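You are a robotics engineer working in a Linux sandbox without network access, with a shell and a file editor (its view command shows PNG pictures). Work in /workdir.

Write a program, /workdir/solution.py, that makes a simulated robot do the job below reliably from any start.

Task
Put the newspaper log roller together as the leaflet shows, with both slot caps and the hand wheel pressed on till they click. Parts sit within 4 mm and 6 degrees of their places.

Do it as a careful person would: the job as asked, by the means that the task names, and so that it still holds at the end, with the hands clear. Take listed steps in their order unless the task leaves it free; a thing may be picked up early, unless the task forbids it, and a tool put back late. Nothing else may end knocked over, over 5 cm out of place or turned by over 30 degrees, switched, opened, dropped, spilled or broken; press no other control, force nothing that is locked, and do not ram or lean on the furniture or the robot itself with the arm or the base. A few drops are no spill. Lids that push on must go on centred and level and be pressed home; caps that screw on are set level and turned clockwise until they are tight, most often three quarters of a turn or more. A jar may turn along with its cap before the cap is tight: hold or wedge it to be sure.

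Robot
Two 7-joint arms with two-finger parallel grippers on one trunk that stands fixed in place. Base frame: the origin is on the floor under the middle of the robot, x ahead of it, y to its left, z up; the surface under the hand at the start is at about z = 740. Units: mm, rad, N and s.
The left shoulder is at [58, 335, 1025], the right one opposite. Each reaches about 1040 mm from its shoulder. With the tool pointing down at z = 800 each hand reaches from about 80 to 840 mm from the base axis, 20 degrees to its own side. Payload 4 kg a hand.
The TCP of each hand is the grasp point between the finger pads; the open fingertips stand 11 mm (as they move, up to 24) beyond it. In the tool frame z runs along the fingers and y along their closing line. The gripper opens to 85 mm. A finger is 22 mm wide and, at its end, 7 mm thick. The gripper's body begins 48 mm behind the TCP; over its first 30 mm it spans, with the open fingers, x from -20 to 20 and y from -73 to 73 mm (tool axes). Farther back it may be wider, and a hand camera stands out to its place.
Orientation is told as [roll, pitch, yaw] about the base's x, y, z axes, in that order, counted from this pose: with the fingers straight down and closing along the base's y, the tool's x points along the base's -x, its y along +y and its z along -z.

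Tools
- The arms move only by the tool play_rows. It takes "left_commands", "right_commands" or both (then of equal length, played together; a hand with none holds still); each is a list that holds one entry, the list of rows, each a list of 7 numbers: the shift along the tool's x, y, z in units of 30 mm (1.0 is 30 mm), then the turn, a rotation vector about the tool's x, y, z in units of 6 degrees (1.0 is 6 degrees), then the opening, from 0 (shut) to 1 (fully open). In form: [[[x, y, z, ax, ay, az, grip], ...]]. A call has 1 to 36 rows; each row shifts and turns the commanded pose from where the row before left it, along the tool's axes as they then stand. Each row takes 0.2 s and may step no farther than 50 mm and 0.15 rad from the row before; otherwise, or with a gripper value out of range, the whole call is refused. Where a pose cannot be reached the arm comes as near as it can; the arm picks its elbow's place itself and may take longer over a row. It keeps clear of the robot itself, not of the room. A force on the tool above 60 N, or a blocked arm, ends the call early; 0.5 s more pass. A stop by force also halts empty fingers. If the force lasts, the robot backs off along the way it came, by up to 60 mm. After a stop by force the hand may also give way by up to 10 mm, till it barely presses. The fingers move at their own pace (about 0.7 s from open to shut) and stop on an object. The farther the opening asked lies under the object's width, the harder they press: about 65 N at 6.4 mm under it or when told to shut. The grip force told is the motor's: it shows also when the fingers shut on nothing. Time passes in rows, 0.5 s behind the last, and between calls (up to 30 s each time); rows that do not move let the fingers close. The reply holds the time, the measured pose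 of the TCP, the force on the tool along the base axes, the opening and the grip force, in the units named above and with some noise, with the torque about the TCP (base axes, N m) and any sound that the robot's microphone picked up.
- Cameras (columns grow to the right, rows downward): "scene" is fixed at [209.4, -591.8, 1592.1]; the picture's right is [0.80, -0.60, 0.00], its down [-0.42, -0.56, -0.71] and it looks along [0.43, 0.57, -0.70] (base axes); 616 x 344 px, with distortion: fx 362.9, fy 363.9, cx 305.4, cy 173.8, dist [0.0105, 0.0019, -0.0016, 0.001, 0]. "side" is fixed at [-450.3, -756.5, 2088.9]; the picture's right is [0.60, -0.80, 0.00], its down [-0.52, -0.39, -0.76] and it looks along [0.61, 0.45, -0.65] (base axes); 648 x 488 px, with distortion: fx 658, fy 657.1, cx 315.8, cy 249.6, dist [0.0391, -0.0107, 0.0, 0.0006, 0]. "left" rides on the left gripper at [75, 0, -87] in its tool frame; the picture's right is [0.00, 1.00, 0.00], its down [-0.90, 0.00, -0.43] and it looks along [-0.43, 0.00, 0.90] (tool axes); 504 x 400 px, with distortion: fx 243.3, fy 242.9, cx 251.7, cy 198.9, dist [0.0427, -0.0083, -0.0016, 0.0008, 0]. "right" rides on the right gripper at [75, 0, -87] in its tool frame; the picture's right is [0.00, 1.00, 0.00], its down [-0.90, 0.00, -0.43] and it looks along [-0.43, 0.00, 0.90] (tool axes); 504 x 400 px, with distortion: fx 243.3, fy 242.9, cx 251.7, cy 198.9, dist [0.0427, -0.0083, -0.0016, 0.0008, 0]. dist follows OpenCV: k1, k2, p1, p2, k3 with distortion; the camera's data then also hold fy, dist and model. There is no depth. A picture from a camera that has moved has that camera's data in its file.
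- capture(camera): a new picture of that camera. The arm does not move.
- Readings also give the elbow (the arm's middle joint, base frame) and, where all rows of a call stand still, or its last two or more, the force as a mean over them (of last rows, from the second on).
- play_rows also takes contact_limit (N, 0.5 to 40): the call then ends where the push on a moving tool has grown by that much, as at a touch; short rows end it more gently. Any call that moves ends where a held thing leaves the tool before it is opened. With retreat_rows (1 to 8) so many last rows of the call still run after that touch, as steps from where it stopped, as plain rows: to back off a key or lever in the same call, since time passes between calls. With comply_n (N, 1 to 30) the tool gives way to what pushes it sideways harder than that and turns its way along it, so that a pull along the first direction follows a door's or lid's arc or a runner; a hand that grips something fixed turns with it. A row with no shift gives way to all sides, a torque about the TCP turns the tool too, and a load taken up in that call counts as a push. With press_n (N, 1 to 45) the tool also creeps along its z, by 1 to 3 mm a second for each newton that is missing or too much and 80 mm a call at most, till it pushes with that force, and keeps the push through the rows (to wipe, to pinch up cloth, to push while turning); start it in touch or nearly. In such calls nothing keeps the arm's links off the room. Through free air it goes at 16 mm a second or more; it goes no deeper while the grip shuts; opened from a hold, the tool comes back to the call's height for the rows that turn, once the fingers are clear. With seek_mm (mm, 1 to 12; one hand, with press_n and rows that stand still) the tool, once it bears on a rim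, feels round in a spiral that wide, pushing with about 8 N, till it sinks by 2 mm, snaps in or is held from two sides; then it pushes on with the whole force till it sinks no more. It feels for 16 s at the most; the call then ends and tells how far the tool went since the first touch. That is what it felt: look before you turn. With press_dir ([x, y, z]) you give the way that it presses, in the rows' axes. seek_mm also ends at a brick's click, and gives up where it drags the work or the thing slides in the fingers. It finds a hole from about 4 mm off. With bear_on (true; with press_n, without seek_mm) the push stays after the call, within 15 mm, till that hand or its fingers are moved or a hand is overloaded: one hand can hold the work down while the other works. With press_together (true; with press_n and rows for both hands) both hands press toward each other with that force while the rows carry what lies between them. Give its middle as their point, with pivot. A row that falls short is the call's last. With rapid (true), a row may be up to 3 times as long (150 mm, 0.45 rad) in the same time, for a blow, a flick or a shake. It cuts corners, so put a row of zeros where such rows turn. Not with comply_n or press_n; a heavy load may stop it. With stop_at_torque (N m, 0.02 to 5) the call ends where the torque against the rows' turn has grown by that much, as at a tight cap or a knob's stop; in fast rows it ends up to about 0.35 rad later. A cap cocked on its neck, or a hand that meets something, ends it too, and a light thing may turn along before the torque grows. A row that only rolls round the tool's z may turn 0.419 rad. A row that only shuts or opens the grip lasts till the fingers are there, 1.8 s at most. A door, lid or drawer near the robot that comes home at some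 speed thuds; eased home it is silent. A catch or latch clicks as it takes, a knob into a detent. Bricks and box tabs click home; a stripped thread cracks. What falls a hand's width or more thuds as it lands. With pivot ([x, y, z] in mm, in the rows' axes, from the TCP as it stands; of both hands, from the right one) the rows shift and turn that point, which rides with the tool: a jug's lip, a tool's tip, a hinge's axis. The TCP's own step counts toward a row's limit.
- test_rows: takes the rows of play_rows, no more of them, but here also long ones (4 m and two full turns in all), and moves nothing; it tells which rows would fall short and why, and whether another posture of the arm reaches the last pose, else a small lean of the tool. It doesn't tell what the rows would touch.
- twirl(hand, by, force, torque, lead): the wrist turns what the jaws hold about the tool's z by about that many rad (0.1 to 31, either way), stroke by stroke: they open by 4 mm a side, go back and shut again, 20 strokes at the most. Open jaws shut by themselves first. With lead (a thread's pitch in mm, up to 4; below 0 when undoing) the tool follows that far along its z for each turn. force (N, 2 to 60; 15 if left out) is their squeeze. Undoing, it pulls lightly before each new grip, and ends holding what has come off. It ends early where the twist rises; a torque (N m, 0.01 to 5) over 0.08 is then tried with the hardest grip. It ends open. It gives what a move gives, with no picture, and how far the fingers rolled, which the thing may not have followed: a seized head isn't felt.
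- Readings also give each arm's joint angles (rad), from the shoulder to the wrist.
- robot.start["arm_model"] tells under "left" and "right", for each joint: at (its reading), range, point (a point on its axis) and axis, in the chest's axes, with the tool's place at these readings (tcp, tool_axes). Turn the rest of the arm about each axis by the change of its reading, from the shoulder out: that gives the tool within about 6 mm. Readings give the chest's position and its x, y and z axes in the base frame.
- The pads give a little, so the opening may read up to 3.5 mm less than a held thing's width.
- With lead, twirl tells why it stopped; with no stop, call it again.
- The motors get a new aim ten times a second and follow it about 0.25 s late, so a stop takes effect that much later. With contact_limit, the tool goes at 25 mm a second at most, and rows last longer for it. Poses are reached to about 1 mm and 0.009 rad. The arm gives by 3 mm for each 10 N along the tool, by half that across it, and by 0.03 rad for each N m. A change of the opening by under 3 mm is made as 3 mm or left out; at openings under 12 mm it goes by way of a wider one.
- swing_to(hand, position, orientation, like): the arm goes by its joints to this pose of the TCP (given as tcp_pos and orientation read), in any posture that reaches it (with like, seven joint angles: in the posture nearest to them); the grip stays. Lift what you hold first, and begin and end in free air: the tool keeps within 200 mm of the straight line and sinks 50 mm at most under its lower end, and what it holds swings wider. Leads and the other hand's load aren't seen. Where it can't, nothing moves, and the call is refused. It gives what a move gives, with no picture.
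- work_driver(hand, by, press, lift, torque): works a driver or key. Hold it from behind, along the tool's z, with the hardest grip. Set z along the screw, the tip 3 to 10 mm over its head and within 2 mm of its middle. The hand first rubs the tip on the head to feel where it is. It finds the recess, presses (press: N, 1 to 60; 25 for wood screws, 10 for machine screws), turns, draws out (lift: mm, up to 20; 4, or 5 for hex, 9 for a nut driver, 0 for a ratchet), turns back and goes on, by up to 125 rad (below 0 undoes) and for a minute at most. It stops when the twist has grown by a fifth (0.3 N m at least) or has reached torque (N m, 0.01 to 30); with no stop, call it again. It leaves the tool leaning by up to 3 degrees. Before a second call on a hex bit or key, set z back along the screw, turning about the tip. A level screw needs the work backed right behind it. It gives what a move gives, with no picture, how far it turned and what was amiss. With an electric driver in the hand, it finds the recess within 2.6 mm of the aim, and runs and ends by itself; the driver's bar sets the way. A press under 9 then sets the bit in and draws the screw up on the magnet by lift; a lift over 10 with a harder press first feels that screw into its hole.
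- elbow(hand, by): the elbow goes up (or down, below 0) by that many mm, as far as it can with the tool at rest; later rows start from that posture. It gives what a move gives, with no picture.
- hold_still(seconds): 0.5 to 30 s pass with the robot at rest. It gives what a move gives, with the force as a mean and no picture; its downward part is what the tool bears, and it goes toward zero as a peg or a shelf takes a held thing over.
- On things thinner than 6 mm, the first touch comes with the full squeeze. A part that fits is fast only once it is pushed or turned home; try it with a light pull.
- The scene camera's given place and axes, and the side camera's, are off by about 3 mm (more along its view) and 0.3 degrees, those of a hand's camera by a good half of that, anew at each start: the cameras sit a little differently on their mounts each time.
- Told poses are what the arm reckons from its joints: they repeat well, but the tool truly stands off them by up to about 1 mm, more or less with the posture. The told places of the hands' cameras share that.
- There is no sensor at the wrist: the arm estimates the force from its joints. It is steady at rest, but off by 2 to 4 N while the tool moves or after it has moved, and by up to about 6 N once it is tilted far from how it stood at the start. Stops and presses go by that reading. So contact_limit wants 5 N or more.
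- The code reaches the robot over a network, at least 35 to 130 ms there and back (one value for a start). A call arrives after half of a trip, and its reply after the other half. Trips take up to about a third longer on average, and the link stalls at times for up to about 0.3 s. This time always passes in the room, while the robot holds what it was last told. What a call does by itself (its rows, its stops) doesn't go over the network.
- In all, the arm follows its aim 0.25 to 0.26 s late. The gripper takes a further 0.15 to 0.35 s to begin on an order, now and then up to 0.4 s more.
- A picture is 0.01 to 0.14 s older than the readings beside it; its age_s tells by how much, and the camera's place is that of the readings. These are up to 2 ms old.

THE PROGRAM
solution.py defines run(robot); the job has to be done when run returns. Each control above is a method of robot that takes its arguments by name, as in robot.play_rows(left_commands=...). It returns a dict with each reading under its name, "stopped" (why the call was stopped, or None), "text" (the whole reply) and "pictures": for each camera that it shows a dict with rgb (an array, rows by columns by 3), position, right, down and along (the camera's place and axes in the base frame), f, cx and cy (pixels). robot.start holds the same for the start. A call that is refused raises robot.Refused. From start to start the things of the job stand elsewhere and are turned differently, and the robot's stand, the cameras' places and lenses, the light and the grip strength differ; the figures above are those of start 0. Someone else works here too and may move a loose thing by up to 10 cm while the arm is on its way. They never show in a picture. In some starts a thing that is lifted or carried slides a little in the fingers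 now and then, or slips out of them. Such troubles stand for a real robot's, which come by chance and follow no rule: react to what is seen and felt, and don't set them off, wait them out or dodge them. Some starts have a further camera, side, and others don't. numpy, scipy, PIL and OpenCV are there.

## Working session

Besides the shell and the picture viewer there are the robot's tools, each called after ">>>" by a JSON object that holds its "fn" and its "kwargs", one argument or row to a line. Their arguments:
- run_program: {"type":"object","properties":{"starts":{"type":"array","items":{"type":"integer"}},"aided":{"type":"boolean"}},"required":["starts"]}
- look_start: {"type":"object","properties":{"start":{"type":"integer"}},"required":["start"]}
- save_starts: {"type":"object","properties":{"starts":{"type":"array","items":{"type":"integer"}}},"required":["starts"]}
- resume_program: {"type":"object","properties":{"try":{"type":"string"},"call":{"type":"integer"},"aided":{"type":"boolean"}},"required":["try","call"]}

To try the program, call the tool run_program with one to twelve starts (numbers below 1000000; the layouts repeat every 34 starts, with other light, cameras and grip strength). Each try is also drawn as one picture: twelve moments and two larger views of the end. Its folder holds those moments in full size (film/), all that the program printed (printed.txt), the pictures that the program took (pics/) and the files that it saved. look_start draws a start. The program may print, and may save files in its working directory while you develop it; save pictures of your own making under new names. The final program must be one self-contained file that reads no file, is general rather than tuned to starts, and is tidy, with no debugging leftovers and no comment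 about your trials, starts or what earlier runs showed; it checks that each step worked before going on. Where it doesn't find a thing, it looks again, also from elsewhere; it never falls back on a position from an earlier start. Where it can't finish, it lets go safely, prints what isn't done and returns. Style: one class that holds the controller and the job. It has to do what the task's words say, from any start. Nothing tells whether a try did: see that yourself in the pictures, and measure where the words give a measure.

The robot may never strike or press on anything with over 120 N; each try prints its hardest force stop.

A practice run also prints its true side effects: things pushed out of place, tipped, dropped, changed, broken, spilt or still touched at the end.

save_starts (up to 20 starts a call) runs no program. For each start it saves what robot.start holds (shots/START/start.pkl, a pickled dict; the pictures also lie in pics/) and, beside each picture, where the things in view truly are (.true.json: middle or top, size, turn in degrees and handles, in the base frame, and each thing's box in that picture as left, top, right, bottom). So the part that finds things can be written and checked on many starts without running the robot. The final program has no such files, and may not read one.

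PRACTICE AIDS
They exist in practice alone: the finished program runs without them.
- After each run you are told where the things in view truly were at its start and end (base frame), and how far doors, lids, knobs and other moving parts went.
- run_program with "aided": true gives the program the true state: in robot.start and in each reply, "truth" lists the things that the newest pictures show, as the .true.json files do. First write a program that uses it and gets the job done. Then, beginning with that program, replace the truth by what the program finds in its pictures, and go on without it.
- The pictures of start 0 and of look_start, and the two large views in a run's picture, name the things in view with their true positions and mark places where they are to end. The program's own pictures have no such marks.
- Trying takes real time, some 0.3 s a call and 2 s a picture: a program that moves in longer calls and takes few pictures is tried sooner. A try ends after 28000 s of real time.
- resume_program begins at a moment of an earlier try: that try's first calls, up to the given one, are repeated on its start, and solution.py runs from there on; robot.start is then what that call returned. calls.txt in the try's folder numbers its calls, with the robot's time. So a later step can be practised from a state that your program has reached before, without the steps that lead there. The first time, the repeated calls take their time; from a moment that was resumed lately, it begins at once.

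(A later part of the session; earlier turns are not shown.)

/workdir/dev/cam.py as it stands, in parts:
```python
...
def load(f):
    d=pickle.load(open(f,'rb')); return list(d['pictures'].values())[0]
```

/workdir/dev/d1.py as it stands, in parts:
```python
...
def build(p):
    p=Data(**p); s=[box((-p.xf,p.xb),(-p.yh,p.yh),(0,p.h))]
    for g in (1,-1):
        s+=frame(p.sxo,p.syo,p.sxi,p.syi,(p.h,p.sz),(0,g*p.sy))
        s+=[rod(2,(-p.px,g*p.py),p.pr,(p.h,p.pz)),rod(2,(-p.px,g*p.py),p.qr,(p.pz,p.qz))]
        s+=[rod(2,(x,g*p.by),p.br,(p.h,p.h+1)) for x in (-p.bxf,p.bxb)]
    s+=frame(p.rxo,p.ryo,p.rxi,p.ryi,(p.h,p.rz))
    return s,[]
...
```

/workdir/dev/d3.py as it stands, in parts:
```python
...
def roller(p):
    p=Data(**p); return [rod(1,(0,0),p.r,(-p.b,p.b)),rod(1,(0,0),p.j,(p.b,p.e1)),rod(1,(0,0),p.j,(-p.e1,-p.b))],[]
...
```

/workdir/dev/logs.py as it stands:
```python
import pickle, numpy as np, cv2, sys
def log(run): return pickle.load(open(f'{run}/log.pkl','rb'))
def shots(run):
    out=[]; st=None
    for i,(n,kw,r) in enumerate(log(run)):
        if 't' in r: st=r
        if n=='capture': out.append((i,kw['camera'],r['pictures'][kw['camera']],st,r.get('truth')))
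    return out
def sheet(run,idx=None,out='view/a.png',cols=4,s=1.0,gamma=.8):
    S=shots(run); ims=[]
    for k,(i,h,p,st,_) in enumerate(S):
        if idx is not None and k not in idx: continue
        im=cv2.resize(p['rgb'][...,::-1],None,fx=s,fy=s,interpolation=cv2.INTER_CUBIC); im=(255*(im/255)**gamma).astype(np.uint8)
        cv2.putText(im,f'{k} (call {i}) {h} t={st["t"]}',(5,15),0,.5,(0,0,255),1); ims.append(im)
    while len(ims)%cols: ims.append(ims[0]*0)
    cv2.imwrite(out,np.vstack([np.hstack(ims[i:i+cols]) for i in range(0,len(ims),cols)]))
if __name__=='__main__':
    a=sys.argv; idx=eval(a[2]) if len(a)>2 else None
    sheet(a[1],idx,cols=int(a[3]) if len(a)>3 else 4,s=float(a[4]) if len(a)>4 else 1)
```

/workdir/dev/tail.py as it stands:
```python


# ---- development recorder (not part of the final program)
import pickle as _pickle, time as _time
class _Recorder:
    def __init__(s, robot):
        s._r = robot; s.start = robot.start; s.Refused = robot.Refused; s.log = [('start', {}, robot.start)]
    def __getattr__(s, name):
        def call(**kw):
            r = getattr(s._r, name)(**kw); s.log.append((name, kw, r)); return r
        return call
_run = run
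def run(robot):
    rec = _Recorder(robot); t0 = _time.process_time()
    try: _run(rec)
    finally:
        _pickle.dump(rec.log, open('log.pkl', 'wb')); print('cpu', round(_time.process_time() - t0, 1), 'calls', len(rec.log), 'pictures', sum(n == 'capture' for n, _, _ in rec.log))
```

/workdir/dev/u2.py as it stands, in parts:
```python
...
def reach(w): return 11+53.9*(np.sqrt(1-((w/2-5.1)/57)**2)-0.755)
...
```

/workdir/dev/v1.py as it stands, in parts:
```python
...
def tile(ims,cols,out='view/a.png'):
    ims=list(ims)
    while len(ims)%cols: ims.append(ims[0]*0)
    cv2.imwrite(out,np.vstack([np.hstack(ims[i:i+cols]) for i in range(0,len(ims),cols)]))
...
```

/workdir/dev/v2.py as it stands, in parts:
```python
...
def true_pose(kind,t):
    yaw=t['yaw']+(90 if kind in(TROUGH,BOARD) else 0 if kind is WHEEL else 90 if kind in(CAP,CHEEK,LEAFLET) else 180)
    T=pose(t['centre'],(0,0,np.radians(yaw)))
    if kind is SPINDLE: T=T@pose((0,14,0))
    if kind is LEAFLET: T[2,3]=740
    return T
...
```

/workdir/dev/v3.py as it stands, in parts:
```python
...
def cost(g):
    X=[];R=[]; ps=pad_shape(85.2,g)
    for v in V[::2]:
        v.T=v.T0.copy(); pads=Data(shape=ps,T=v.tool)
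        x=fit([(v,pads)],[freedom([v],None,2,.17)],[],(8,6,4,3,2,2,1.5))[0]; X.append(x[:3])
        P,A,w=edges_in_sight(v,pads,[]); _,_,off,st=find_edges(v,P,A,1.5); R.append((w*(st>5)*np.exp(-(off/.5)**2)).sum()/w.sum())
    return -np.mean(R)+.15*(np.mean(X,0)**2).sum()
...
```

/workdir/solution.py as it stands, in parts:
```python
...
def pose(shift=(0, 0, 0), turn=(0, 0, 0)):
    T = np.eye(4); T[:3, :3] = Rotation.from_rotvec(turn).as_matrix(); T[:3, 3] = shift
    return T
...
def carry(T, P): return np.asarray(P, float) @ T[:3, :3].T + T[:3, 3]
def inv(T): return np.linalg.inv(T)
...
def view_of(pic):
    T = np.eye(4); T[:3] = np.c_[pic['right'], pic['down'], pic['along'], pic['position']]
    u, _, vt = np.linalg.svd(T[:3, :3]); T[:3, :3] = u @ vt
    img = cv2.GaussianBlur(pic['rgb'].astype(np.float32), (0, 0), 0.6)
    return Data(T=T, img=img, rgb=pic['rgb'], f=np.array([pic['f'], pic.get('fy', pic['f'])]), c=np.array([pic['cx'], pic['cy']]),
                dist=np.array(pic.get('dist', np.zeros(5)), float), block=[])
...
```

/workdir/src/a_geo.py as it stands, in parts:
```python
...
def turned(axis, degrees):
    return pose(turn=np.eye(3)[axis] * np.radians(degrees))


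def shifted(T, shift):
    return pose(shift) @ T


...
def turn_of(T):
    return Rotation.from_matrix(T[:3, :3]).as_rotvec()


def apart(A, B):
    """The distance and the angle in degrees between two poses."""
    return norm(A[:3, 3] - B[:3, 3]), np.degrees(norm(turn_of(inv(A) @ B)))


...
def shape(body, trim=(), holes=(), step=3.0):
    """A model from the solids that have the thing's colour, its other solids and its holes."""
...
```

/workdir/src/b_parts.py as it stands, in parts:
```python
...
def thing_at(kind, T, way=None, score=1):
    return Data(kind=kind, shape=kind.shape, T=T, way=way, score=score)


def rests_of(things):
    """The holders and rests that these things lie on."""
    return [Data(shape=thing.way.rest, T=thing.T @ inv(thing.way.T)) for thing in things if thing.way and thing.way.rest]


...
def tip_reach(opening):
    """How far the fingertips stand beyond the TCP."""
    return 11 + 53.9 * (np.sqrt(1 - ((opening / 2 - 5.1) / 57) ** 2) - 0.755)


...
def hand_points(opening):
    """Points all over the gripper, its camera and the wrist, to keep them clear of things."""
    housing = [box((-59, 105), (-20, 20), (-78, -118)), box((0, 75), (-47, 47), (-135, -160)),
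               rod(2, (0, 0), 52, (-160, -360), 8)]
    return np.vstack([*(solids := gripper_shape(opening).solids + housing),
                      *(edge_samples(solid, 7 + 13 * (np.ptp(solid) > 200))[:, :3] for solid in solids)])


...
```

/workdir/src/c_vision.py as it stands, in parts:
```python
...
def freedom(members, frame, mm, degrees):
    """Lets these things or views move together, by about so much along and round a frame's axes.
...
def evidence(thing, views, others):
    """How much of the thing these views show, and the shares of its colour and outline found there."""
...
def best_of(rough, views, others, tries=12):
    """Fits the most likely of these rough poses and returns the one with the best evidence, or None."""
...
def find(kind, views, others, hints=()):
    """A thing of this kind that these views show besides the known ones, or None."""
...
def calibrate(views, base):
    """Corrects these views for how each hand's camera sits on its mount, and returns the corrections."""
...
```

```bash
cd /workdir && cat > src/d_reach.py <<'E'


# Reaching and holding

DOWN = np.diag([-1.0, 1.0, -1.0, 1.0])
UPPER_ARM, FOREARM, WRIST = 420.7, 314.4, 309.5
OPEN = 85


def hand_pose(x, y, z, yaw, lean_x=0, lean_y=0):
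    """The tool's pose: fingers down, turned by yaw, then leaned about the base's x and y."""
    return pose((x, y, z), (lean_x, lean_y, 0)) @ pose(turn=(0, 0, yaw)) @ DOWN


def arm_state(shoulder, tools):
    """For tool poses: the way from shoulder to wrist, the yaw that suits the wrist best, and the twist from it."""
    arm = tools[..., :3, 3] - WRIST * tools[..., :3, 2] - shoulder
    easy = np.arctan2(arm[..., 1], arm[..., 0]) + np.pi
    yaw = np.arctan2(-tools[..., 1, 0] - tools[..., 0, 1], tools[..., 1, 1] - tools[..., 0, 0])
    return arm, easy, (yaw - easy + np.pi) % (2 * np.pi) - np.pi


def stance(shoulder, T):
    """The arguments of hand_pose() for this pose, with the yaw that the wrist can reach."""
    _, easy, twist = arm_state(shoulder, T)
    lean = np.cross(T[:3, 2], UP)
    lean *= np.arctan2(norm(lean), -T[2, 2]) / (norm(lean) + 1e-12)
    return np.r_[T[:3, 3], easy + twist, lean[:2]]


def strain(shoulder, tools):
    """How awkward these tool poses are for the arm; infinite where it cannot take them."""
    arm, _, twist = arm_state(shoulder, tools)
    stretch, level = norm(arm, axis=-1), norm(arm[..., :2], axis=-1)
    slope = np.arctan2(arm[..., 2], level) - np.arccos(np.clip(
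        (FOREARM ** 2 + stretch ** 2 - UPPER_ARM ** 2) / (2 * FOREARM * stretch), -1, 1))
    bend = np.arccos(np.clip(np.cos(slope) * (arm[..., :2] * tools[..., :2, 2]).sum(-1) / level
                             + np.sin(slope) * tools[..., 2, 2], -1, 1))
    lean = np.arccos(np.clip(-tools[..., 2, 2], -1, 1))
    possible = (stretch > 290) & (stretch < 726) & (np.abs(twist) < 2.65) & (bend > 0.25) & (bend < 1.97) & (lean < 1.15)
    return np.where(possible, (lean / 0.45) ** 2 + (twist / 2.2) ** 4 + np.maximum(stretch - 690, 0) / 50, np.inf)


def within_reach(shoulder, T):
    """This pose, leaned outward as far as the arm needs it."""
    axis = np.cross(T[:3, 3] - shoulder, UP)
    for lean in np.arange(0, 1.1, 0.04):
        leaned = pose(T[:3, 3], lean * axis / norm(axis)) @ shifted(T, -T[:3, 3])
        if np.isfinite(strain(shoulder, leaned)):
            return leaned
    raise RuntimeError(f'{T[:3, 3].round()} is out of reach')


def path(shoulder, poses, step, turn=0.14):
    """The poses, at most so far apart, on the way from the first of these through all others."""
    stances = [stance(shoulder, T) for T in poses]
    for a, b in zip(stances, stances[1:]):
        count = int(max(norm((b - a)[:3]) / step, (abs(b[3] - a[3]) + norm((b - a)[4:])) / turn)) + 1
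        yield from (hand_pose(*(a + (b - a) * k / count)) for k in range(1, count + 1))


def clearance(points, tools, things):
    """How near these points of the hand come to the things and the table, in any of these tool poses."""
    least = np.inf
    for tool in tools:
        placed = carry(tool, points)
        least = min(least, placed[:, 2].min() - TABLE)
        for thing in things:
            local = carry(inv(thing.T), placed)
            near = norm(local - thing.shape.centre, axis=1) < thing.shape.radius + 30
            if near.any():
                least = min(least, gap(thing.shape.walls, local[near]).min())
    return least


def grasps(kind):
    """The ways to hold a part so that the camera sees its end: the tool's pose in its axes, and a cost."""
    for hold in kind.grips:
        across, other = np.eye(3)[hold.axis], np.eye(3)[1 - hold.axis]
        for point, (rank, bite), side, angle in product(hold.points, enumerate(hold.bites), (1, -1), range(0, 360, 6)):
            z = turned(hold.axis, angle)[:3, :3] @ -UP
            T = pose(point + z * (bite - tip_reach(hold.width)))
            T[:3, :3] = np.column_stack([np.cross(side * across, z), side * across, z])
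            corners = carry(inv(T), kind.shape.body[0]) - CAMERA
            if (corners[:, 0] < 0.16 * corners[:, 2]).all():
                skews = [pose(point, other * np.radians(skew)) @ pose(np.negative(point)) for skew in SKEWS]
                yield Data(T=T, hold=hold, skews=np.array(skews), cost=rank + abs(point[1]) / 30 + (hold is not kind.grips[0]))


SKEWS = np.array([0, 4, -4, 8, -8, 12, -12, 16, -16])


def plans(shoulders, part, goal, approach):
    """The grasps with which an arm reaches the part, its goal, and the goal shifted by the approach.

    A part on the bare table may be taken with the pads a little askew; it rights itself between them.
    """
    twins, count = np.array(part.kind.twins), 1 if rests_of([part]) else len(SKEWS)
    lift = np.array([SAME, pose(UP * 25)])[:, None]
    for grasp, hand in product(grasps(part.kind), HANDS):
        places = goal @ twins @ grasp.T
        ends = strain(shoulders[hand], np.array([places, shifted(places, approach)])).max(0)
        if np.isinf(ends.min()):
            continue
        takes = (twins[:, None] @ grasp.skews[:count] @ grasp.T).reshape(-1, 4, 4)
        starts = strain(shoulders[hand], lift @ part.T @ takes).max(0) + np.tile((SKEWS[:count] / 5) ** 2, len(twins))
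        for i, k in product(np.argsort(starts)[:4], np.argsort(ends)[:4]):
            if np.isfinite(cost := starts[i] + ends[k] + grasp.cost):
                yield Data(hand=hand, part=part, hold=grasp.hold, grasp=grasp.T, take=takes[i], twin=twins[k], cost=cost)
E
cat > src/e_job.py <<'E'


# The controller and the job

# Where each hand's camera looks over the table: its place, its yaw and its outward tilt in degrees.
SURVEY = dict(right=[(600, -280, 1150, 180, 12), (770, -300, 1150, 180, 15), (690, -60, 1180, 180, 40),
                     (650, 0, 1150, 180, 12), (650, -20, 1040, 250, 12)],
              left=[(560, 430, 1150, 180, 12), (770, 430, 1150, 180, 18), (740, 170, 1150, 180, 28),
                    (570, 110, 1150, 180, 12), (650, 100, 1040, 110, 12)])
PARKED = dict(left=hand_pose(330, 480, 1060, 3.5), right=hand_pose(330, -480, 1060, 2.8))


class Assembler:
    """Drives the two arms, keeps a model of the table, and works through the leaflet."""

    def __init__(self, robot):
        self.robot, self.state = robot, robot.start
        self.shoulders = {hand: np.array([58, side * 335, 1025.0]) for hand, side in zip(HANDS, (1, -1))}
        self.aims = {hand: self.tool(hand) for hand in HANDS}
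        self.openings = dict.fromkeys(HANDS, OPEN)
        self.mounts = dict.fromkeys(HANDS, SAME)
        self.machine, self.scenery, self.loose = [], [], []
        self.hand = self.held = None

    # Moving

    def tool(self, hand=None):
        hand = hand or self.hand
        T = pose(self.state[f'{hand}_tcp_pos'])
        T[:3, :3] = Rotation.from_euler('xyz', self.state[f'{hand}_orientation']).as_matrix()
        return T @ DOWN

    def reading(self, name):
        return self.state[f'{self.hand}_{name}']

    def play(self, changes, **options):
        """Plays these changes of the tool's pose as rows; returns why they were stopped, if they were."""
        rows = [[*(T[:3, 3] / 30).tolist(), *(turn_of(T) / np.radians(6)).tolist(), self.openings[self.hand] / OPEN]
                for T in changes]
        for first in range(0, len(rows), 36):
            self.state = self.robot.play_rows(**{f'{self.hand}_commands': [rows[first:first + 36]]}, **options)
            if self.state['stopped']:
                break
        return self.state['stopped']

    def move(self, *targets, step=40, **options):
        """Moves the tool through these poses; returns why it was stopped, if it was."""
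        start = self.aims[self.hand]
        poses = [start, *path(self.shoulders[self.hand], [start, *targets], step)]
        stopped = self.play([inv(a) @ b for a, b in zip(poses, poses[1:])], **options)
        far = max(apart(start, T)[0] for T in targets) > 40
        self.aims[self.hand] = self.tool() if stopped or far else targets[-1]
        return stopped

    def go(self, *targets, **options):
        """Moves through free air, and makes sure that the hand has arrived with its load."""
        stopped = self.move(*targets, **options)
        if self.held and not self.holding():
            raise RuntimeError(f'the {self.held.kind.name} has left the fingers')
        if stopped or apart(self.tool(), targets[-1])[0] > 20:
            raise RuntimeError(f'the {self.hand} hand did not arrive ({stopped})')

    def jaws(self, opening):
        self.openings[self.hand] = min(opening, OPEN)
        self.play([SAME, SAME])

    def holding(self):
        return abs(self.reading('grip_width') - self.held.hold.width) < 4 and self.reading('grip_force') > 8

    def things(self, but=None):
        return [t for t in self.machine + self.scenery + self.loose + rests_of(self.loose) if t is not but]

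    def travel(self, target):
        """Goes up, over and down to this pose, as low as clears everything."""
        shoulder, start = self.shoulders[self.hand], self.aims[self.hand]
        points = hand_points(round(self.reading('grip_width')))
        if self.held:
            points = np.vstack([points, carry(self.held.in_hand, self.held.shape.points[::3])])
        for height in range(int(min(start[2, 3], target[2, 3])), 1150, 20):
            over = [within_reach(shoulder, shifted(T, UP * max(height - T[2, 3], 0))) for T in (start, target)]
            if clearance(points, [over[0], *path(shoulder, over, 25)], self.things()) > 25:
                return self.go(*over, target)
        raise RuntimeError(f'there is no free way to {target[:3, 3].round()}')

    def use(self, hand):
        """Makes this hand the working one, after the other has gone out of the way."""
        if self.hand not in (None, hand):
            self.travel(PARKED[self.hand])
        self.hand = hand

    # Looking

    def look(self):
        picture = self.robot.capture(camera=self.hand)['pictures'][self.hand]
        return view_of(picture, self.hand, self.tool(), self.reading('grip_width'), self.mounts[self.hand])

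    def survey(self):
        """Pictures of the whole table, from both hands."""
        views = []
        for hand in ('right', 'left'):
            self.use(hand)
            for *place, yaw, tilt in SURVEY[hand]:
                T = turned(2, yaw) @ turned(1, tilt) @ DOWN
                self.go(shifted(T, place - carry(T, CAMERA)))
                views.append(self.look())
        return views

    def take_stock(self):
        """Finds the base, the leaflet's stand and the parts, and calibrates the cameras."""
        self.use('left')
        views = self.survey()
        base = find(BASE, views, [])
        if base is None:
            raise RuntimeError('the base is not to be seen')
        self.mounts = calibrate(views, base)
        self.machine = [base]
        self.scenery = list(filter(None, [find(LEAFLET, views, self.machine)]))
        for kind in (TROUGH, CHEEK, CHEEK, WHEEL, ROLLER, SPINDLE, BOARD, CAP, CAP):
            hints = [thing_at(kind, roller.T @ pose((x, 0, -5)) @ twin, kind.lies[0]) for roller in self.loose
                     if kind is SPINDLE and roller.kind is ROLLER for x in (-56, 56) for twin in HALF_TURN]
            self.loose += filter(None, [find(kind, views, self.things(), hints)])

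    def still_there(self, part, views):
        """Measures a loose part afresh; tells whether it lies about where it was."""
        seen = best_of([thing_at(part.kind, part.T, part.way)], views, self.things(but=part))
        print('   still_there', part.kind.name, seen.proof, np.round(apart(seen.T, part.T), 1), seen.T[:3, 3].round(1))
        if seen.score < SURE:
            return False
        part.T = seen.T
        return True

    def measure_load(self):
        """Measures the held part in the fingers; returns how the machine stands off its model in this picture."""
        view, held, tool = self.look(), self.held, self.tool()
        held.T = tool @ held.in_hand
        machine = [Data(**vars(thing)) for thing in self.machine]
        everything = machine + [held] + self.scenery + self.loose
        fit([(view, thing) for thing in machine], [freedom(machine, machine[0].T, (1.5, 1.5, 0.7), (0.1, 0.1, 0.4))], everything)
        moved = fit([(view, held)], [freedom([held], tool, (4, 0.3, 2), (0.3, 3, 0.3))], everything, (6, 4, 3, 2, 1.5))
        held.in_hand = inv(tool) @ held.T
        print('   load', moved[0, :3].round(1), np.degrees(moved[0, 3:]).round(1), evidence(held, [view], everything),
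              'drift', (machine[0].T - self.machine[0].T)[:3, 3].round(1))
        return machine[0].T

    # Picking and placing

    def choose(self, step):
        """The easiest plan for this step in which the hand touches nothing else."""
        goal = self.machine[0].T @ step.T
        approach = -goal[:3, :3] @ step.way * (step.depth + 7)
        parts = [part for part in self.loose if part.kind is step.kind]
        options = [plan for part in parts for plan in plans(self.shoulders, part, goal, approach)]
        things = self.things()
        for plan in sorted(options, key=lambda plan: plan.cost)[:1500]:
            width = plan.hold.width
            pick, place = plan.part.T @ plan.take, shifted(goal @ plan.twin @ plan.grasp, UP * step.let_go)
            rise = [UP * height for height in (0, 12, 30, 60)]
            if (clearance(hand_points(width + 5), [shifted(place, s) for s in rise + [approach]], things) > 1.5
                    and clearance(hand_points(width), [pick], [t for t in things if t is not plan.part]) > 2):
                for plan.opening in (width + 26, width + 18, width + 12):
                    if clearance(hand_points(plan.opening), [shifted(pick, s) for s in rise], things) > 2.5:
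                        return plan
        raise RuntimeError(f'there is no way to bring the {step.kind.name} to its place')

    def pick(self, plan):
        part = plan.part
        self.use(plan.hand)
        self.travel(within_reach(self.shoulders[self.hand], shifted(part.T @ plan.take, UP * 70)))
        self.jaws(plan.opening)
        views = [self.look()]
        if not self.still_there(part, views):
            raise RuntimeError(f'the {part.kind.name} is not where it was')
        self.go(shifted(part.T @ plan.take, UP * 25), part.T @ plan.take, step=10, contact_limit=12)
        if not self.still_there(part, views + [self.look()]):
            raise RuntimeError(f'the {part.kind.name} is not where it was')
        self.go(part.T @ plan.take, step=5)
        self.jaws(plan.hold.shut)
        self.loose = [thing for thing in self.loose if thing is not part]
        self.scenery += rests_of([part])
        self.held = Data(kind=part.kind, shape=part.shape, hold=plan.hold, in_hand=inv(plan.grasp))
        self.go(shifted(self.aims[self.hand], UP * 25), step=9)

    def place(self, plan, step):
        shoulder, base = self.shoulders[self.hand], self.machine[0].T
        way = base[:3, :3] @ step.way

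        def tool_for(short):
            return shifted(base @ step.T @ plan.twin @ inv(self.held.in_hand), -way * short)

        self.travel(within_reach(shoulder, shifted(tool_for(step.depth + 7), UP * 25)))
        base = self.measure_load()
        self.go(tool_for(step.depth + 7), step=10)
        for _ in range(3):
            base = self.measure_load()
            off = apart(self.tool(), tool_for(step.depth + 7))
            self.go(tool_for(step.depth + 7), step=10)
            if np.less(off, (1.5, 1)).all():
                break
        stopped = self.move(tool_for(step.let_go - 1.5), step=3, contact_limit=8)
        print('   inserted', stopped, (self.tool() - tool_for(0))[:3, 3].round(1), self.reading('wrist_force'))
        if step.click:
            for force in (15, 25, 35, 45):
                self.play([SAME] * 4, press_n=force, press_dir=(self.tool()[:3, :3].T @ way).tolist())
                print('   pressed', force, (self.tool() - tool_for(0))[:3, 3].round(1), self.reading('wrist_force'), self.state['text'][-160:])
                if 'click' in self.state['text']:
                    break
            self.aims[self.hand] = shifted(self.tool(), way * 0.57 * force)
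            self.move(self.tool(), step=8)
            print('   unloaded', (self.tool() - tool_for(0))[:3, 3].round(1), self.reading('wrist_force'))
        self.measure_load()
        self.jaws(plan.hold.width + 5)
        self.held = None
        self.go(within_reach(shoulder, shifted(self.tool(), UP * 25)), step=9)
        self.go(within_reach(shoulder, shifted(self.tool(), UP * 45)))
        self.jaws(OPEN)
        self.look()
        self.machine.append(thing_at(step.kind, self.machine[0].T @ step.T))

    def run(self):
        self.take_stock()
        for step in STEPS:
            plan = self.choose(step)
            print(step.kind.name, plan.hand, round(plan.cost, 1), plan.hold.width, plan.opening, plan.grasp[:3, 3].round(0), plan.grasp[:3, 2].round(2))
            self.pick(plan)
            self.place(plan, step)
        self.travel(PARKED[self.hand])


def run(robot):
    Assembler(robot).run()
E
cat > dev/build.py <<'E'
import sys,glob
s=''.join(open(f).read() for f in sorted(glob.glob('/workdir/src/*.py')))
if 'final' not in sys.argv: s+=open('/workdir/dev/tail.py').read()
open('/workdir/solution.py','w').write(s)
E
cat > dev/p1.py <<'E'
# offline planner test on survey logs, with true poses
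from v2 import *
exec(''.join(open(f'src/{n}.py').read() for n in ('d_reach','e_job')))
np.set_printoptions(suppress=True,precision=2,linewidth=200)
BASES={0:(640,0),1:(640,0),2:(640,-100),4:(640,0),5:(690,50),13:(690,-50),15:(690,50),17:(640,0),25:(640,-100),27:(690,100),28:(690,-100),30:(640,50)}
for s in map(int,sys.argv[1:]):
    L=log(f'runs/010_start{s}'); A=Assembler(Data(start=L[0][2])); truth={(t['name'],tuple(t['centre'])):t for _,_,r in L for t in r.get('truth') or []}.values()
    A.machine=[thing_at(BASE,pose((*BASES[s],740)))]
    for t in truth:
        for k in (TROUGH,CHEEK,WHEEL,ROLLER,SPINDLE,BOARD,CAP):
            if k.name==t['name']: A.loose.append(thing_at(k,true_pose(k,t),k.lies[0]))
        if t['name']=='leaflet': A.scenery=[thing_at(LEAFLET,true_pose(LEAFLET,t))]
    out=[]
    for st in STEPS:
        t0=time.time()
        try: p=A.choose(st)
        except RuntimeError as e: out.append(f'{st.kind.name} NONE'); p=Data(part=[q for q in A.loose if q.kind is st.kind][0])
        else:
            pk=p.part.T@p.take; pl=A.machine[0].T@st.T@p.twin@p.grasp; ln=lambda T:round(np.degrees(np.arccos(min(1,-T[2,2])))); tw=lambda T:round(np.degrees(arm_state(A.shoulders[p.hand],T)[2]))
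            out.append(f'{st.kind.name[-5:]} {p.hand[0]} c{p.cost:.1f} w{p.hold.width}+{p.opening-p.hold.width} l{ln(pk)}/{ln(pl)} t{tw(pk)}/{tw(pl)} {time.time()-t0:.0f}s')
        A.loose=[q for q in A.loose if q is not p.part]; A.scenery+=rests_of([p.part]); A.machine.append(thing_at(st.kind,A.machine[0].T@st.T))
    print(s,' | '.join(out))
E
(OMP_NUM_THREADS=1 python3 dev/p1.py 0 1 2 4 5 13 > /tmp/a.txt 2>&1 &  OMP_NUM_THREADS=1 python3 dev/p1.py 15 17 25 27 28 30 > /tmp/b.txt 2>&1; wait; cat /tmp/a.txt /tmp/b.txt)
```

```text
0 rough l c0.2 w54+26 l6/6 t8/-63 1s | cheek l c1.0 w12+26 l18/18 t-12/43 1s | cheek l c0.9 w12+26 l12/12 t-16/23 0s | indle l c1.0 w22+26 l6/6 t38/-61 1s | oller r c0.9 w32+26 l6/6 t-23/61 1s | t cap r c0.0 w19+26 l0/0 t-19/-21 1s | t cap l c0.0 w19+26 l0/0 t-5/21 0s | board l c0.7 w36+26 l0/0 t-87/-56 1s | wheel r c0.6 w52+26 l0/0 t85/73 0s
1 rough r c0.2 w54+26 l6/6 t12/63 1s | cheek l c0.7 w12+26 l12/12 t-19/41 1s | cheek l c0.1 w12+26 l6/6 t-22/22 0s | indle r c1.4 w22+26 l0/0 t-14/-118 1s | oller r c0.9 w32+26 l6/6 t-8/61 1s | t cap r c0.1 w19+26 l0/0 t58/-21 1s | t cap l c0.1 w19+26 l0/0 t-78/21 0s | board l c1.5 w36+26 l12/12 t2/-63 1s | wheel r c0.5 w52+26 l0/0 t67/73 0s
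2 rough r c0.3 w54+26 l6/6 t77/71 1s | cheek l c3.0 w12+26 l30/30 t-33/52 1s | cheek l c0.5 w12+26 l12/12 t-32/32 0s | indle r c1.3 w22+26 l0/0 t1/-110 1s | oller r c0.7 w32+26 l0/0 t6/66 1s | t cap r c3.2 w47+26 l18/18 t-30/88 1s | t cap l c0.2 w19+26 l0/0 t-72/29 0s | board r c0.7 w36+26 l0/0 t31/65 1s | wheel r c0.6 w52+26 l0/0 t74/83 0s
4 rough l c0.2 w54+26 l6/6 t20/-63 1s | cheek l c0.7 w12+26 l12/12 t-39/41 1s | cheek l c0.0 w12+26 l0/0 t-39/21 0s | indle l c1.0 w22+26 l6/6 t36/-61 1s | oller r c0.9 w32+26 l6/6 t-26/61 1s | t cap l c2.4 w19+26 l13/12 t-7/41 1s | t cap l c2.2 w19+26 l12/12 t-75/23 0s | board l c1.0 w36+26 l0/0 t4/-56 1s | wheel r c0.5 w52+26 l0/0 t80/73 0s
5 rough l c6.3 w54+26 l25/24 t-79/-76 1s | cheek l c0.9 w12+26 l12/12 t-30/35 1s | cheek l c0.0 w12+26 l0/0 t-31/15 0s | indle r c1.9 w22+26 l0/15 t-29/-124 1s | oller r c1.2 w32+26 l6/16 t-26/57 1s | t cap r c0.5 w19+26 l0/0 t1/-23 1s | t cap l c0.7 w19+26 l0/0 t6/15 0s | board l c0.7 w36+26 l0/0 t84/-63 1s | wheel r c0.4 w52+26 l0/0 t66/70 0s
13 rough l c0.9 w54+26 l12/12 t-1/-63 1s | cheek l c2.4 w12+26 l24/24 t5/45 1s | cheek l c0.1 w12+26 l6/6 t9/25 0s | indle r c1.6 w22+26 l6/6 t-20/-110 1s | oller r c1.1 w32+26 l0/15 t-16/61 1s | t cap r c0.2 w19+26 l0/0 t87/-15 1s | t cap l c0.5 w19+26 l0/0 t20/23 0s | board l c4.7 w36+26 l14/12 t-89/-61 1s | wheel r c0.8 w52+26 l0/0 t-77/-101 0s
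15 rough l c12.5 w54+26 l16/0 t-89/-66 1s | cheek l c0.9 w12+26 l12/12 t-7/35 1s | cheek l c0.1 w12+26 l6/6 t-12/16 0s | indle r c1.9 w22+26 l0/15 t-7/-124 1s | oller r c1.2 w32+26 l6/16 t-2/57 1s | t cap l c2.0 w19+26 l12/12 t-48/35 1s | t cap l c0.0 w19+26 l0/0 t-44/15 0s | board l c0.5 w36+26 l0/0 t-24/-63 1s | wheel r c0.5 w52+26 l0/0 t74/70 0s
17 rough l c0.8 w54+18 l6/6 t-75/-63 1s | cheek l c0.7 w12+26 l12/12 t12/41 1s | cheek l c0.0 w12+26 l0/0 t16/21 0s | indle r c1.4 w22+26 l0/0 t-19/-118 1s | oller r c0.9 w32+26 l6/6 t-14/61 1s | t cap r c0.0 w19+26 l0/0 t7/-21 1s | t cap l c1.9 w19+26 l12/12 t-38/23 0s | board l c0.4 w36+26 l0/0 t29/-56 1s | wheel r c0.7 w52+26 l0/0 t95/73 0s
25 rough r c0.4 w54+26 l6/6 t-88/71 1s | cheek l c3.0 w12+26 l30/30 t-33/52 1s | cheek l c0.6 w12+26 l12/12 t-32/32 0s | indle r c1.3 w22+26 l0/0 t-8/-110 1s | oller r c0.7 w32+26 l0/0 t-2/66 1s | t cap r c0.0 w19+26 l0/0 t-44/-12 1s | t cap l c0.1 w19+26 l0/0 t6/29 0s | board l c4.6 w36+26 l14/12 t-46/-55 2s | wheel r c0.6 w52+26 l0/0 t-46/-97 0s
27 rough l c0.2 w54+26 l6/6 t-25/-72 1s | cheek l c0.4 w12+26 l12/12 t-7/32 1s | cheek l c0.1 w12+26 l6/6 t-11/12 0s | indle r c2.6 w22+26 l0/15 t-11/-127 1s | oller r c1.6 w32+26 l12/19 t-7/56 1s | t cap l c1.4 w19+26 l12/12 t-5/32 1s | slot cap NONE | board l c0.5 w36+26 l0/0 t-3/-67 1s | wheel r c0.5 w52+26 l6/6 t64/69 0s
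28 rough r c0.2 w54+26 l6/6 t-7/72 1s | cheek r c2.2 w12+26 l24/24 t-46/-14 1s | cheek l c0.4 w12+26 l6/6 t12/28 0s | indle r c1.3 w22+26 l6/6 t-7/-106 1s | oller r c1.0 w32+26 l6/6 t-2/71 1s | t cap r c1.8 w19+26 l12/12 t-11/-12 1s | slot cap NONE | board l c2.0 w36+26 l12/12 t-22/-57 1s | wheel r c0.8 w52+26 l0/0 t-52/-97 0s
30 rough r c0.2 w54+26 l6/6 t24/59 1s | cheek l c0.3 w12+26 l6/6 t-3/36 1s | cheek l c0.0 w12+26 l0/0 t-8/17 0s | indle r c1.7 w22+26 l6/6 t-18/-120 1s | oller r c1.0 w32+26 l0/15 t-14/51 1s | t cap l c1.6 w19+26 l6/6 t79/36 1s | t cap l c0.1 w19+26 l0/0 t-75/17 0s | board l c0.5 w36+26 l0/0 t-27/-60 1s | wheel r c0.4 w52+26 l0/0 t67/69 0s
```

```bash
cd /workdir && python3 dev/build.py
```

```text
(no output)
```

>>> {"fn": "run_program", "kwargs": {
  "starts": [30],
  "aided": true
}}

```text
start 30: the program crashed; ended at 0 s after 0 calls; force stops 0; side effects: none; picture: runs/011_start30/film.png
truly, at the start (base frame, mm): side cheek middle [686.0, 456.0, 808.0], turned -87.0 degrees; side cheek middle [689.0, 404.0, 808.0], turned -87.0 degrees; water trough middle [453.0, 204.0, 754.0], turned -103.0 degrees; feed board middle [519.0, 448.0, 746.0], turned 166.0 degrees; winding spindle middle [633.0, -139.0, 759.0], turned -90.0 degrees; pressure roller middle [620.0, -195.0, 764.0], turned -90.0 degrees; slot cap middle [414.0, 545.0, 748.0], turned 46.0 degrees; slot cap middle [686.0, 297.0, 748.0], turned -18.0 degrees; hand wheel middle [679.0, -303.0, 772.0], turned -21.0 degrees; shaft rest middle [620.0, -167.0, 752.0], turned -90.0 degrees; cheek holder middle [687.0, 430.0, 753.0], turned -87.0 degrees; wheel rest middle [677.0, -309.0, 749.0], turned -111.0 degrees; leaflet middle [918.0, -58.0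, 873.0], turned -91.0 degrees
truly, at the end (base frame, mm): side cheek middle [686.0, 456.0, 808.0], turned -87.0 degrees; side cheek middle [689.0, 404.0, 808.0], turned -87.0 degrees; water trough middle [453.0, 204.0, 754.0], turned -103.0 degrees; feed board middle [519.0, 448.0, 746.0], turned 166.0 degrees; winding spindle middle [633.0, -139.0, 759.0], turned -90.0 degrees; pressure roller middle [620.0, -195.0, 764.0], turned -90.0 degrees; slot cap middle [414.0, 545.0, 748.0], turned 46.0 degrees; slot cap middle [686.0, 297.0, 748.0], turned -18.0 degrees; hand wheel middle [679.0, -303.0, 772.0], turned -21.0 degrees; shaft rest middle [620.0, -167.0, 752.0], turned -90.0 degrees; cheek holder middle [687.0, 430.0, 753.0], turned -87.0 degrees; wheel rest middle [677.0, -309.0, 749.0], turned -111.0 degrees; leaflet middle [918.0, -58.0, 873.0], turned -91.0 degrees
cpu 0.0 calls 1 pictures 0
Traceback (most recent call last):
  File "solution.py", line 956, in run
    try: _run(rec)
         ~~~~^^^^^
  File "solution.py", line 941, in run
    Assembler(robot).run()
    ~~~~~~~~~~~~~~~~~~~~^^
  File "solution.py", line 931, in run
    self.take_stock()
    ~~~~~~~~~~~~~~~^^
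  File "solution.py", line 822, in take_stock
    views = self.survey()
  File "solution.py", line 812, in survey
    self.use(hand)
    ~~~~~~~~^^^^^^
  File "solution.py", line 799, in use
    self.travel(PARKED[self.hand])
    ~~~~~~~~~~~^^^^^^^^^^^^^^^^^^^
  File "solution.py", line 791, in travel
    over = [within_reach(shoulder, shifted(T, UP * max(height - T[2, 3], 0))) for T in (start, target)]
            ~~~~~~~~~~~~^^^^^^^^^^^^^^^^^^^^^^^^^^^^^^^^^^^^^^^^^^^^^^^^^^^^^
  File "solution.py", line 653, in within_reach
    raise RuntimeError(f'{T[:3, 3].round()} is out of reach')
RuntimeError: [ 518.  354. 1034.] is out of reach
```

```bash
cd /workdir && python3 - <<'E'
p='src/d_reach.py'; s=open(p).read()
s=s.replace("def strain(shoulder, tools):","def strain(shoulder, tools, most_twist=2.6):")
s=s.replace("(np.abs(twist) < 2.65)","(np.abs(twist) < most_twist)")
s=s.replace("strain(shoulder, leaned))","strain(shoulder, leaned, np.pi))")
open(p,'w').write(s)
p='src/e_job.py'; s=open(p).read()
s=s.replace('''        self.use('left')
        views''','''        self.unwind()
        views''')
s=s.replace('''    def use(self, hand):''','''    def unwind(self):
        """Turns both wrists away from the ends of their travel."""
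        for self.hand, side in (('right', 1), ('left', -1)):
            self.play([pose(turn=UP * side * self.reading('joint angles')[6] / 16)] * 8)
            self.aims[self.hand] = self.tool()

    def use(self, hand):''')
open(p,'w').write(s)
E
python3 dev/build.py
```

```text
(no output)
```

>>> {"fn": "run_program", "kwargs": {
  "starts": [30],
  "aided": true
}}

```text
start 30: the program crashed; ended at 158 s after 94 calls; force stops 0; side effects: none; picture: runs/012_start30/film.png
truly, at the start (base frame, mm): side cheek middle [686.0, 456.0, 808.0], turned -87.0 degrees; side cheek middle [689.0, 404.0, 808.0], turned -87.0 degrees; water trough middle [453.0, 204.0, 754.0], turned -103.0 degrees; feed board middle [519.0, 448.0, 746.0], turned 166.0 degrees; winding spindle middle [633.0, -139.0, 759.0], turned -90.0 degrees; pressure roller middle [620.0, -195.0, 764.0], turned -90.0 degrees; slot cap middle [414.0, 545.0, 748.0], turned 46.0 degrees; slot cap middle [686.0, 297.0, 748.0], turned -18.0 degrees; hand wheel middle [679.0, -303.0, 772.0], turned -21.0 degrees; shaft rest middle [620.0, -167.0, 752.0], turned -90.0 degrees; cheek holder middle [687.0, 430.0, 753.0], turned -87.0 degrees; wheel rest middle [677.0, -309.0, 749.0], turned -111.0 degrees; leaflet middle [918.0, -58.0, 873.0], turned -91.0 degrees
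truly, at the end (base frame, mm): side cheek middle [640.0, 162.0, 818.0], turned -90.0 degrees; side cheek middle [640.0, -62.0, 818.0], turned -90.0 degrees; water trough middle [640.0, 51.0, 772.0], turned -90.0 degrees; feed board middle [519.0, 448.0, 746.0], turned 166.0 degrees; winding spindle middle [633.0, -139.0, 759.0], turned -90.0 degrees; pressure roller middle [620.0, -195.0, 764.0], turned -90.0 degrees; slot cap middle [414.0, 545.0, 748.0], turned 46.0 degrees; slot cap middle [686.0, 297.0, 748.0], turned -18.0 degrees; hand wheel middle [679.0, -303.0, 772.0], turned -21.0 degrees; shaft rest middle [620.0, -167.0, 752.0], turned -90.0 degrees; wheel rest middle [677.0, -309.0, 749.0], turned -111.0 degrees; leaflet middle [918.0, -58.0, 873.0], turned -91.0 degrees
the row's line, as far along as the tool got [-0.4 -0.   7.8] [-1.6, -0.4, 0.0]
   load [-0.4 -0.1 -0.3] [ 0.   1.7 -0. ] namespace(seen=0.9866666666666667, colour=np.float64(0.9324324324324325), edges=np.float64(0.6270666466329873), score=np.float64(0.584697278617245)) drift [ 0.1 -0.3  0.2]
side cheek left 0.0 12 38 [ 0.  0. 55.] [ 0.  0. -1.]
   still_there side cheek namespace(seen=0.7533333333333333, colour=np.float64(1.0), edges=np.float64(0.9042062669096845), score=np.float64(0.9042062669096845)) [0.8 0.4] [686.9 456.2 808. ]
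   still_there side cheek namespace(seen=1.5066666666666666, colour=np.float64(1.0), edges=np.float64(0.8750997232863652), score=np.float64(0.8750997232863652)) [0.3 0.4] [686.7 456.1 808. ]
   load [-1.3 -0.   1.1] [-0.2  0.5  0. ] namespace(seen=1.0, colour=np.float64(0.9666666666666667), edges=np.float64(0.7053287338162264), score=np.float64(0.6818177760223522)) drift [ 0.2 -0.6 -0.1]
   load [-1.  -0.   0.1] [-0.   0.2  0. ] namespace(seen=1.0, colour=np.float64(0.96), edges=np.float64(0.6865963991002634), score=np.float64(0.6591325431362528)) drift [ 0.5 -0.6 -0.1]
   inserted stopped in row 10 (left hand): the force on the tool changed by as much as was asked; the commanded pose now lies on the row's line, as far along as the tool got [-0.5 -0.2  5.6] [-2.4, 0.5, 1.3]
   load [ 0.  -0.1  0. ] [-0.1  1.3 -0. ] namespace(seen=0.98, colour=np.float64(0.9727891156462585), edges=np.float64(0.6718452876409351), score=np.float64(0.6535637832153314)) drift [ 0.5 -0.5  0.1]
winding spindle right 1.7 22 48 [  0. -22. -17.] [0.   0.1  0.99]
   still_there winding spindle namespace(seen=0.8866666666666667, colour=np.float64(0.9172932330827067), edges=np.float64(0.46567864043477153), score=np.float64(0.42716386566197084)) [0.4 0. ] [ 619.5 -136.6  759. ]
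cpu 27.7 calls 95 pictures 31
Traceback (most recent call last):
  File "solution.py", line 962, in run
    try: _run(rec)
         ~~~~^^^^^
  File "solution.py", line 947, in run
    Assembler(robot).run()
    ~~~~~~~~~~~~~~~~~~~~^^
  File "solution.py", line 941, in run
    self.pick(plan)
    ~~~~~~~~~^^^^^^
  File "solution.py", line 889, in pick
    raise RuntimeError(f'the {part.kind.name} is not where it was')
RuntimeError: the winding spindle is not where it was
```

```bash
cd /workdir && cut -c1-330 runs/012_start30/printed.txt | sed 's/namespace//; s/np.float64//g' | sed -E 's/([0-9]\.[0-9]{2})[0-9]+/\1/g' | head -30; python3 dev/logs.py runs/012_start30 "range(10,31)" 5 0.8
```

```text
water trough right 0.2 54 80 [ 0. -1. 15.] [ 0.    0.1  -0.99]
   still_there water trough (seen=1.0, colour=(1.0), edges=(0.88), score=(0.88)) [0.5 0.5] [452.6 205.1 754. ]
   still_there water trough (seen=1.88, colour=(1.0), edges=(0.89), score=(0.89)) [0.4 0.3] [452.5 204.7 754. ]
   load [-0.2 -0.  -0.5] [-0.  -0.3  0.1] (seen=0.9, colour=(1.0), edges=(0.90), score=(0.90)) drift [ 0.4 -0.3 -0.5]
   load [-0.  -0.   0.7] [0.  0.5 0.1] (seen=0.9, colour=(1.0), edges=(0.80), score=(0.80)) drift [0.6 0.2 0.2]
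   load [-0.  -0.1  0.1] [0.  0.2 0. ] (seen=0.9, colour=(1.0), edges=(0.90), score=(0.90)) drift [ 0.5 -0.1  0.2]
   inserted None [-0.3  0.1  1.3] [-0.5, -1.3, 5.2]
   load [ 0.  -0.1  0. ] [0.  0.2 0.1] (seen=0.90, colour=(1.0), edges=(0.85), score=(0.85)) drift [0.4 0.  0.1]
side cheek left 0.3 12 38 [ 1.  0. 55.] [-0.1   0.   -0.99]
   still_there side cheek (seen=0.75, colour=(0.99), edges=(0.96), score=(0.96)) [0.4 0.5] [689.3 404.1 808. ]
   still_there side cheek (seen=1.50, colour=(0.99), edges=(0.90), score=(0.89)) [0.1 0.2] [689.4 404.1 808. ]
   load [-0.5 -0.1  0.7] [ 0.2 -1.5 -0. ] (seen=1.0, colour=(0.98), edges=(0.72), score=(0.70)) drift [-0.1 -0.2  0.3]
   load [-0.7  0.1  0.3] [-0.2  0.9  0.1] (seen=1.0, colour=(0.94), edges=(0.61), score=(0.58)) drift [ 0.1 -0.4  0.1]
   load [ 0.4 -0.1  0.1] [-0.3  1.   0. ] (seen=1.0, colour=(0.95), edges=(0.70), score=(0.67)) drift [ 0.1 -0.4  0.2]
   inserted stopped in row 10 (left hand): the force on the tool changed by as much as was asked; the commanded pose now lies on the row's line, as far along as the tool got [-0.4 -0.   7.8] [-1.6, -0.4, 0.0]
   load [-0.4 -0.1 -0.3] [ 0.   1.7 -0. ] (seen=0.98, colour=(0.93), edges=(0.62), score=(0.58)) drift [ 0.1 -0.3  0.2]
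side cheek left 0.0 12 38 [ 0.  0. 55.] [ 0.  0. -1.]
   still_there side cheek (seen=0.75, colour=(1.0), edges=(0.90), score=(0.90)) [0.8 0.4] [686.9 456.2 808. ]
   still_there side cheek (seen=1.50, colour=(1.0), edges=(0.87), score=(0.87)) [0.3 0.4] [686.7 456.1 808. ]
   load [-1.3 -0.   1.1] [-0.2  0.5  0. ] (seen=1.0, colour=(0.96), edges=(0.70), score=(0.68)) drift [ 0.2 -0.6 -0.1]
   load [-1.  -0.   0.1] [-0.   0.2  0. ] (seen=1.0, colour=(0.96), edges=(0.68), score=(0.65)) drift [ 0.5 -0.6 -0.1]
   inserted stopped in row 10 (left hand): the force on the tool changed by as much as was asked; the commanded pose now lies on the row's line, as far along as the tool got [-0.5 -0.2  5.6] [-2.4, 0.5, 1.3]
   load [ 0.  -0.1  0. ] [-0.1  1.3 -0. ] (seen=0.98, colour=(0.97), edges=(0.67), score=(0.65)) drift [ 0.5 -0.5  0.1]
winding spindle right 1.7 22 48 [  0. -22. -17.] [0.   0.1  0.99]
   still_there winding spindle (seen=0.88, colour=(0.91), edges=(0.46), score=(0.42)) [0.4 0. ] [ 619.5 -136.6  759. ]
cpu 27.7 calls 95 pictures 31
Traceback (most recent call last):
```

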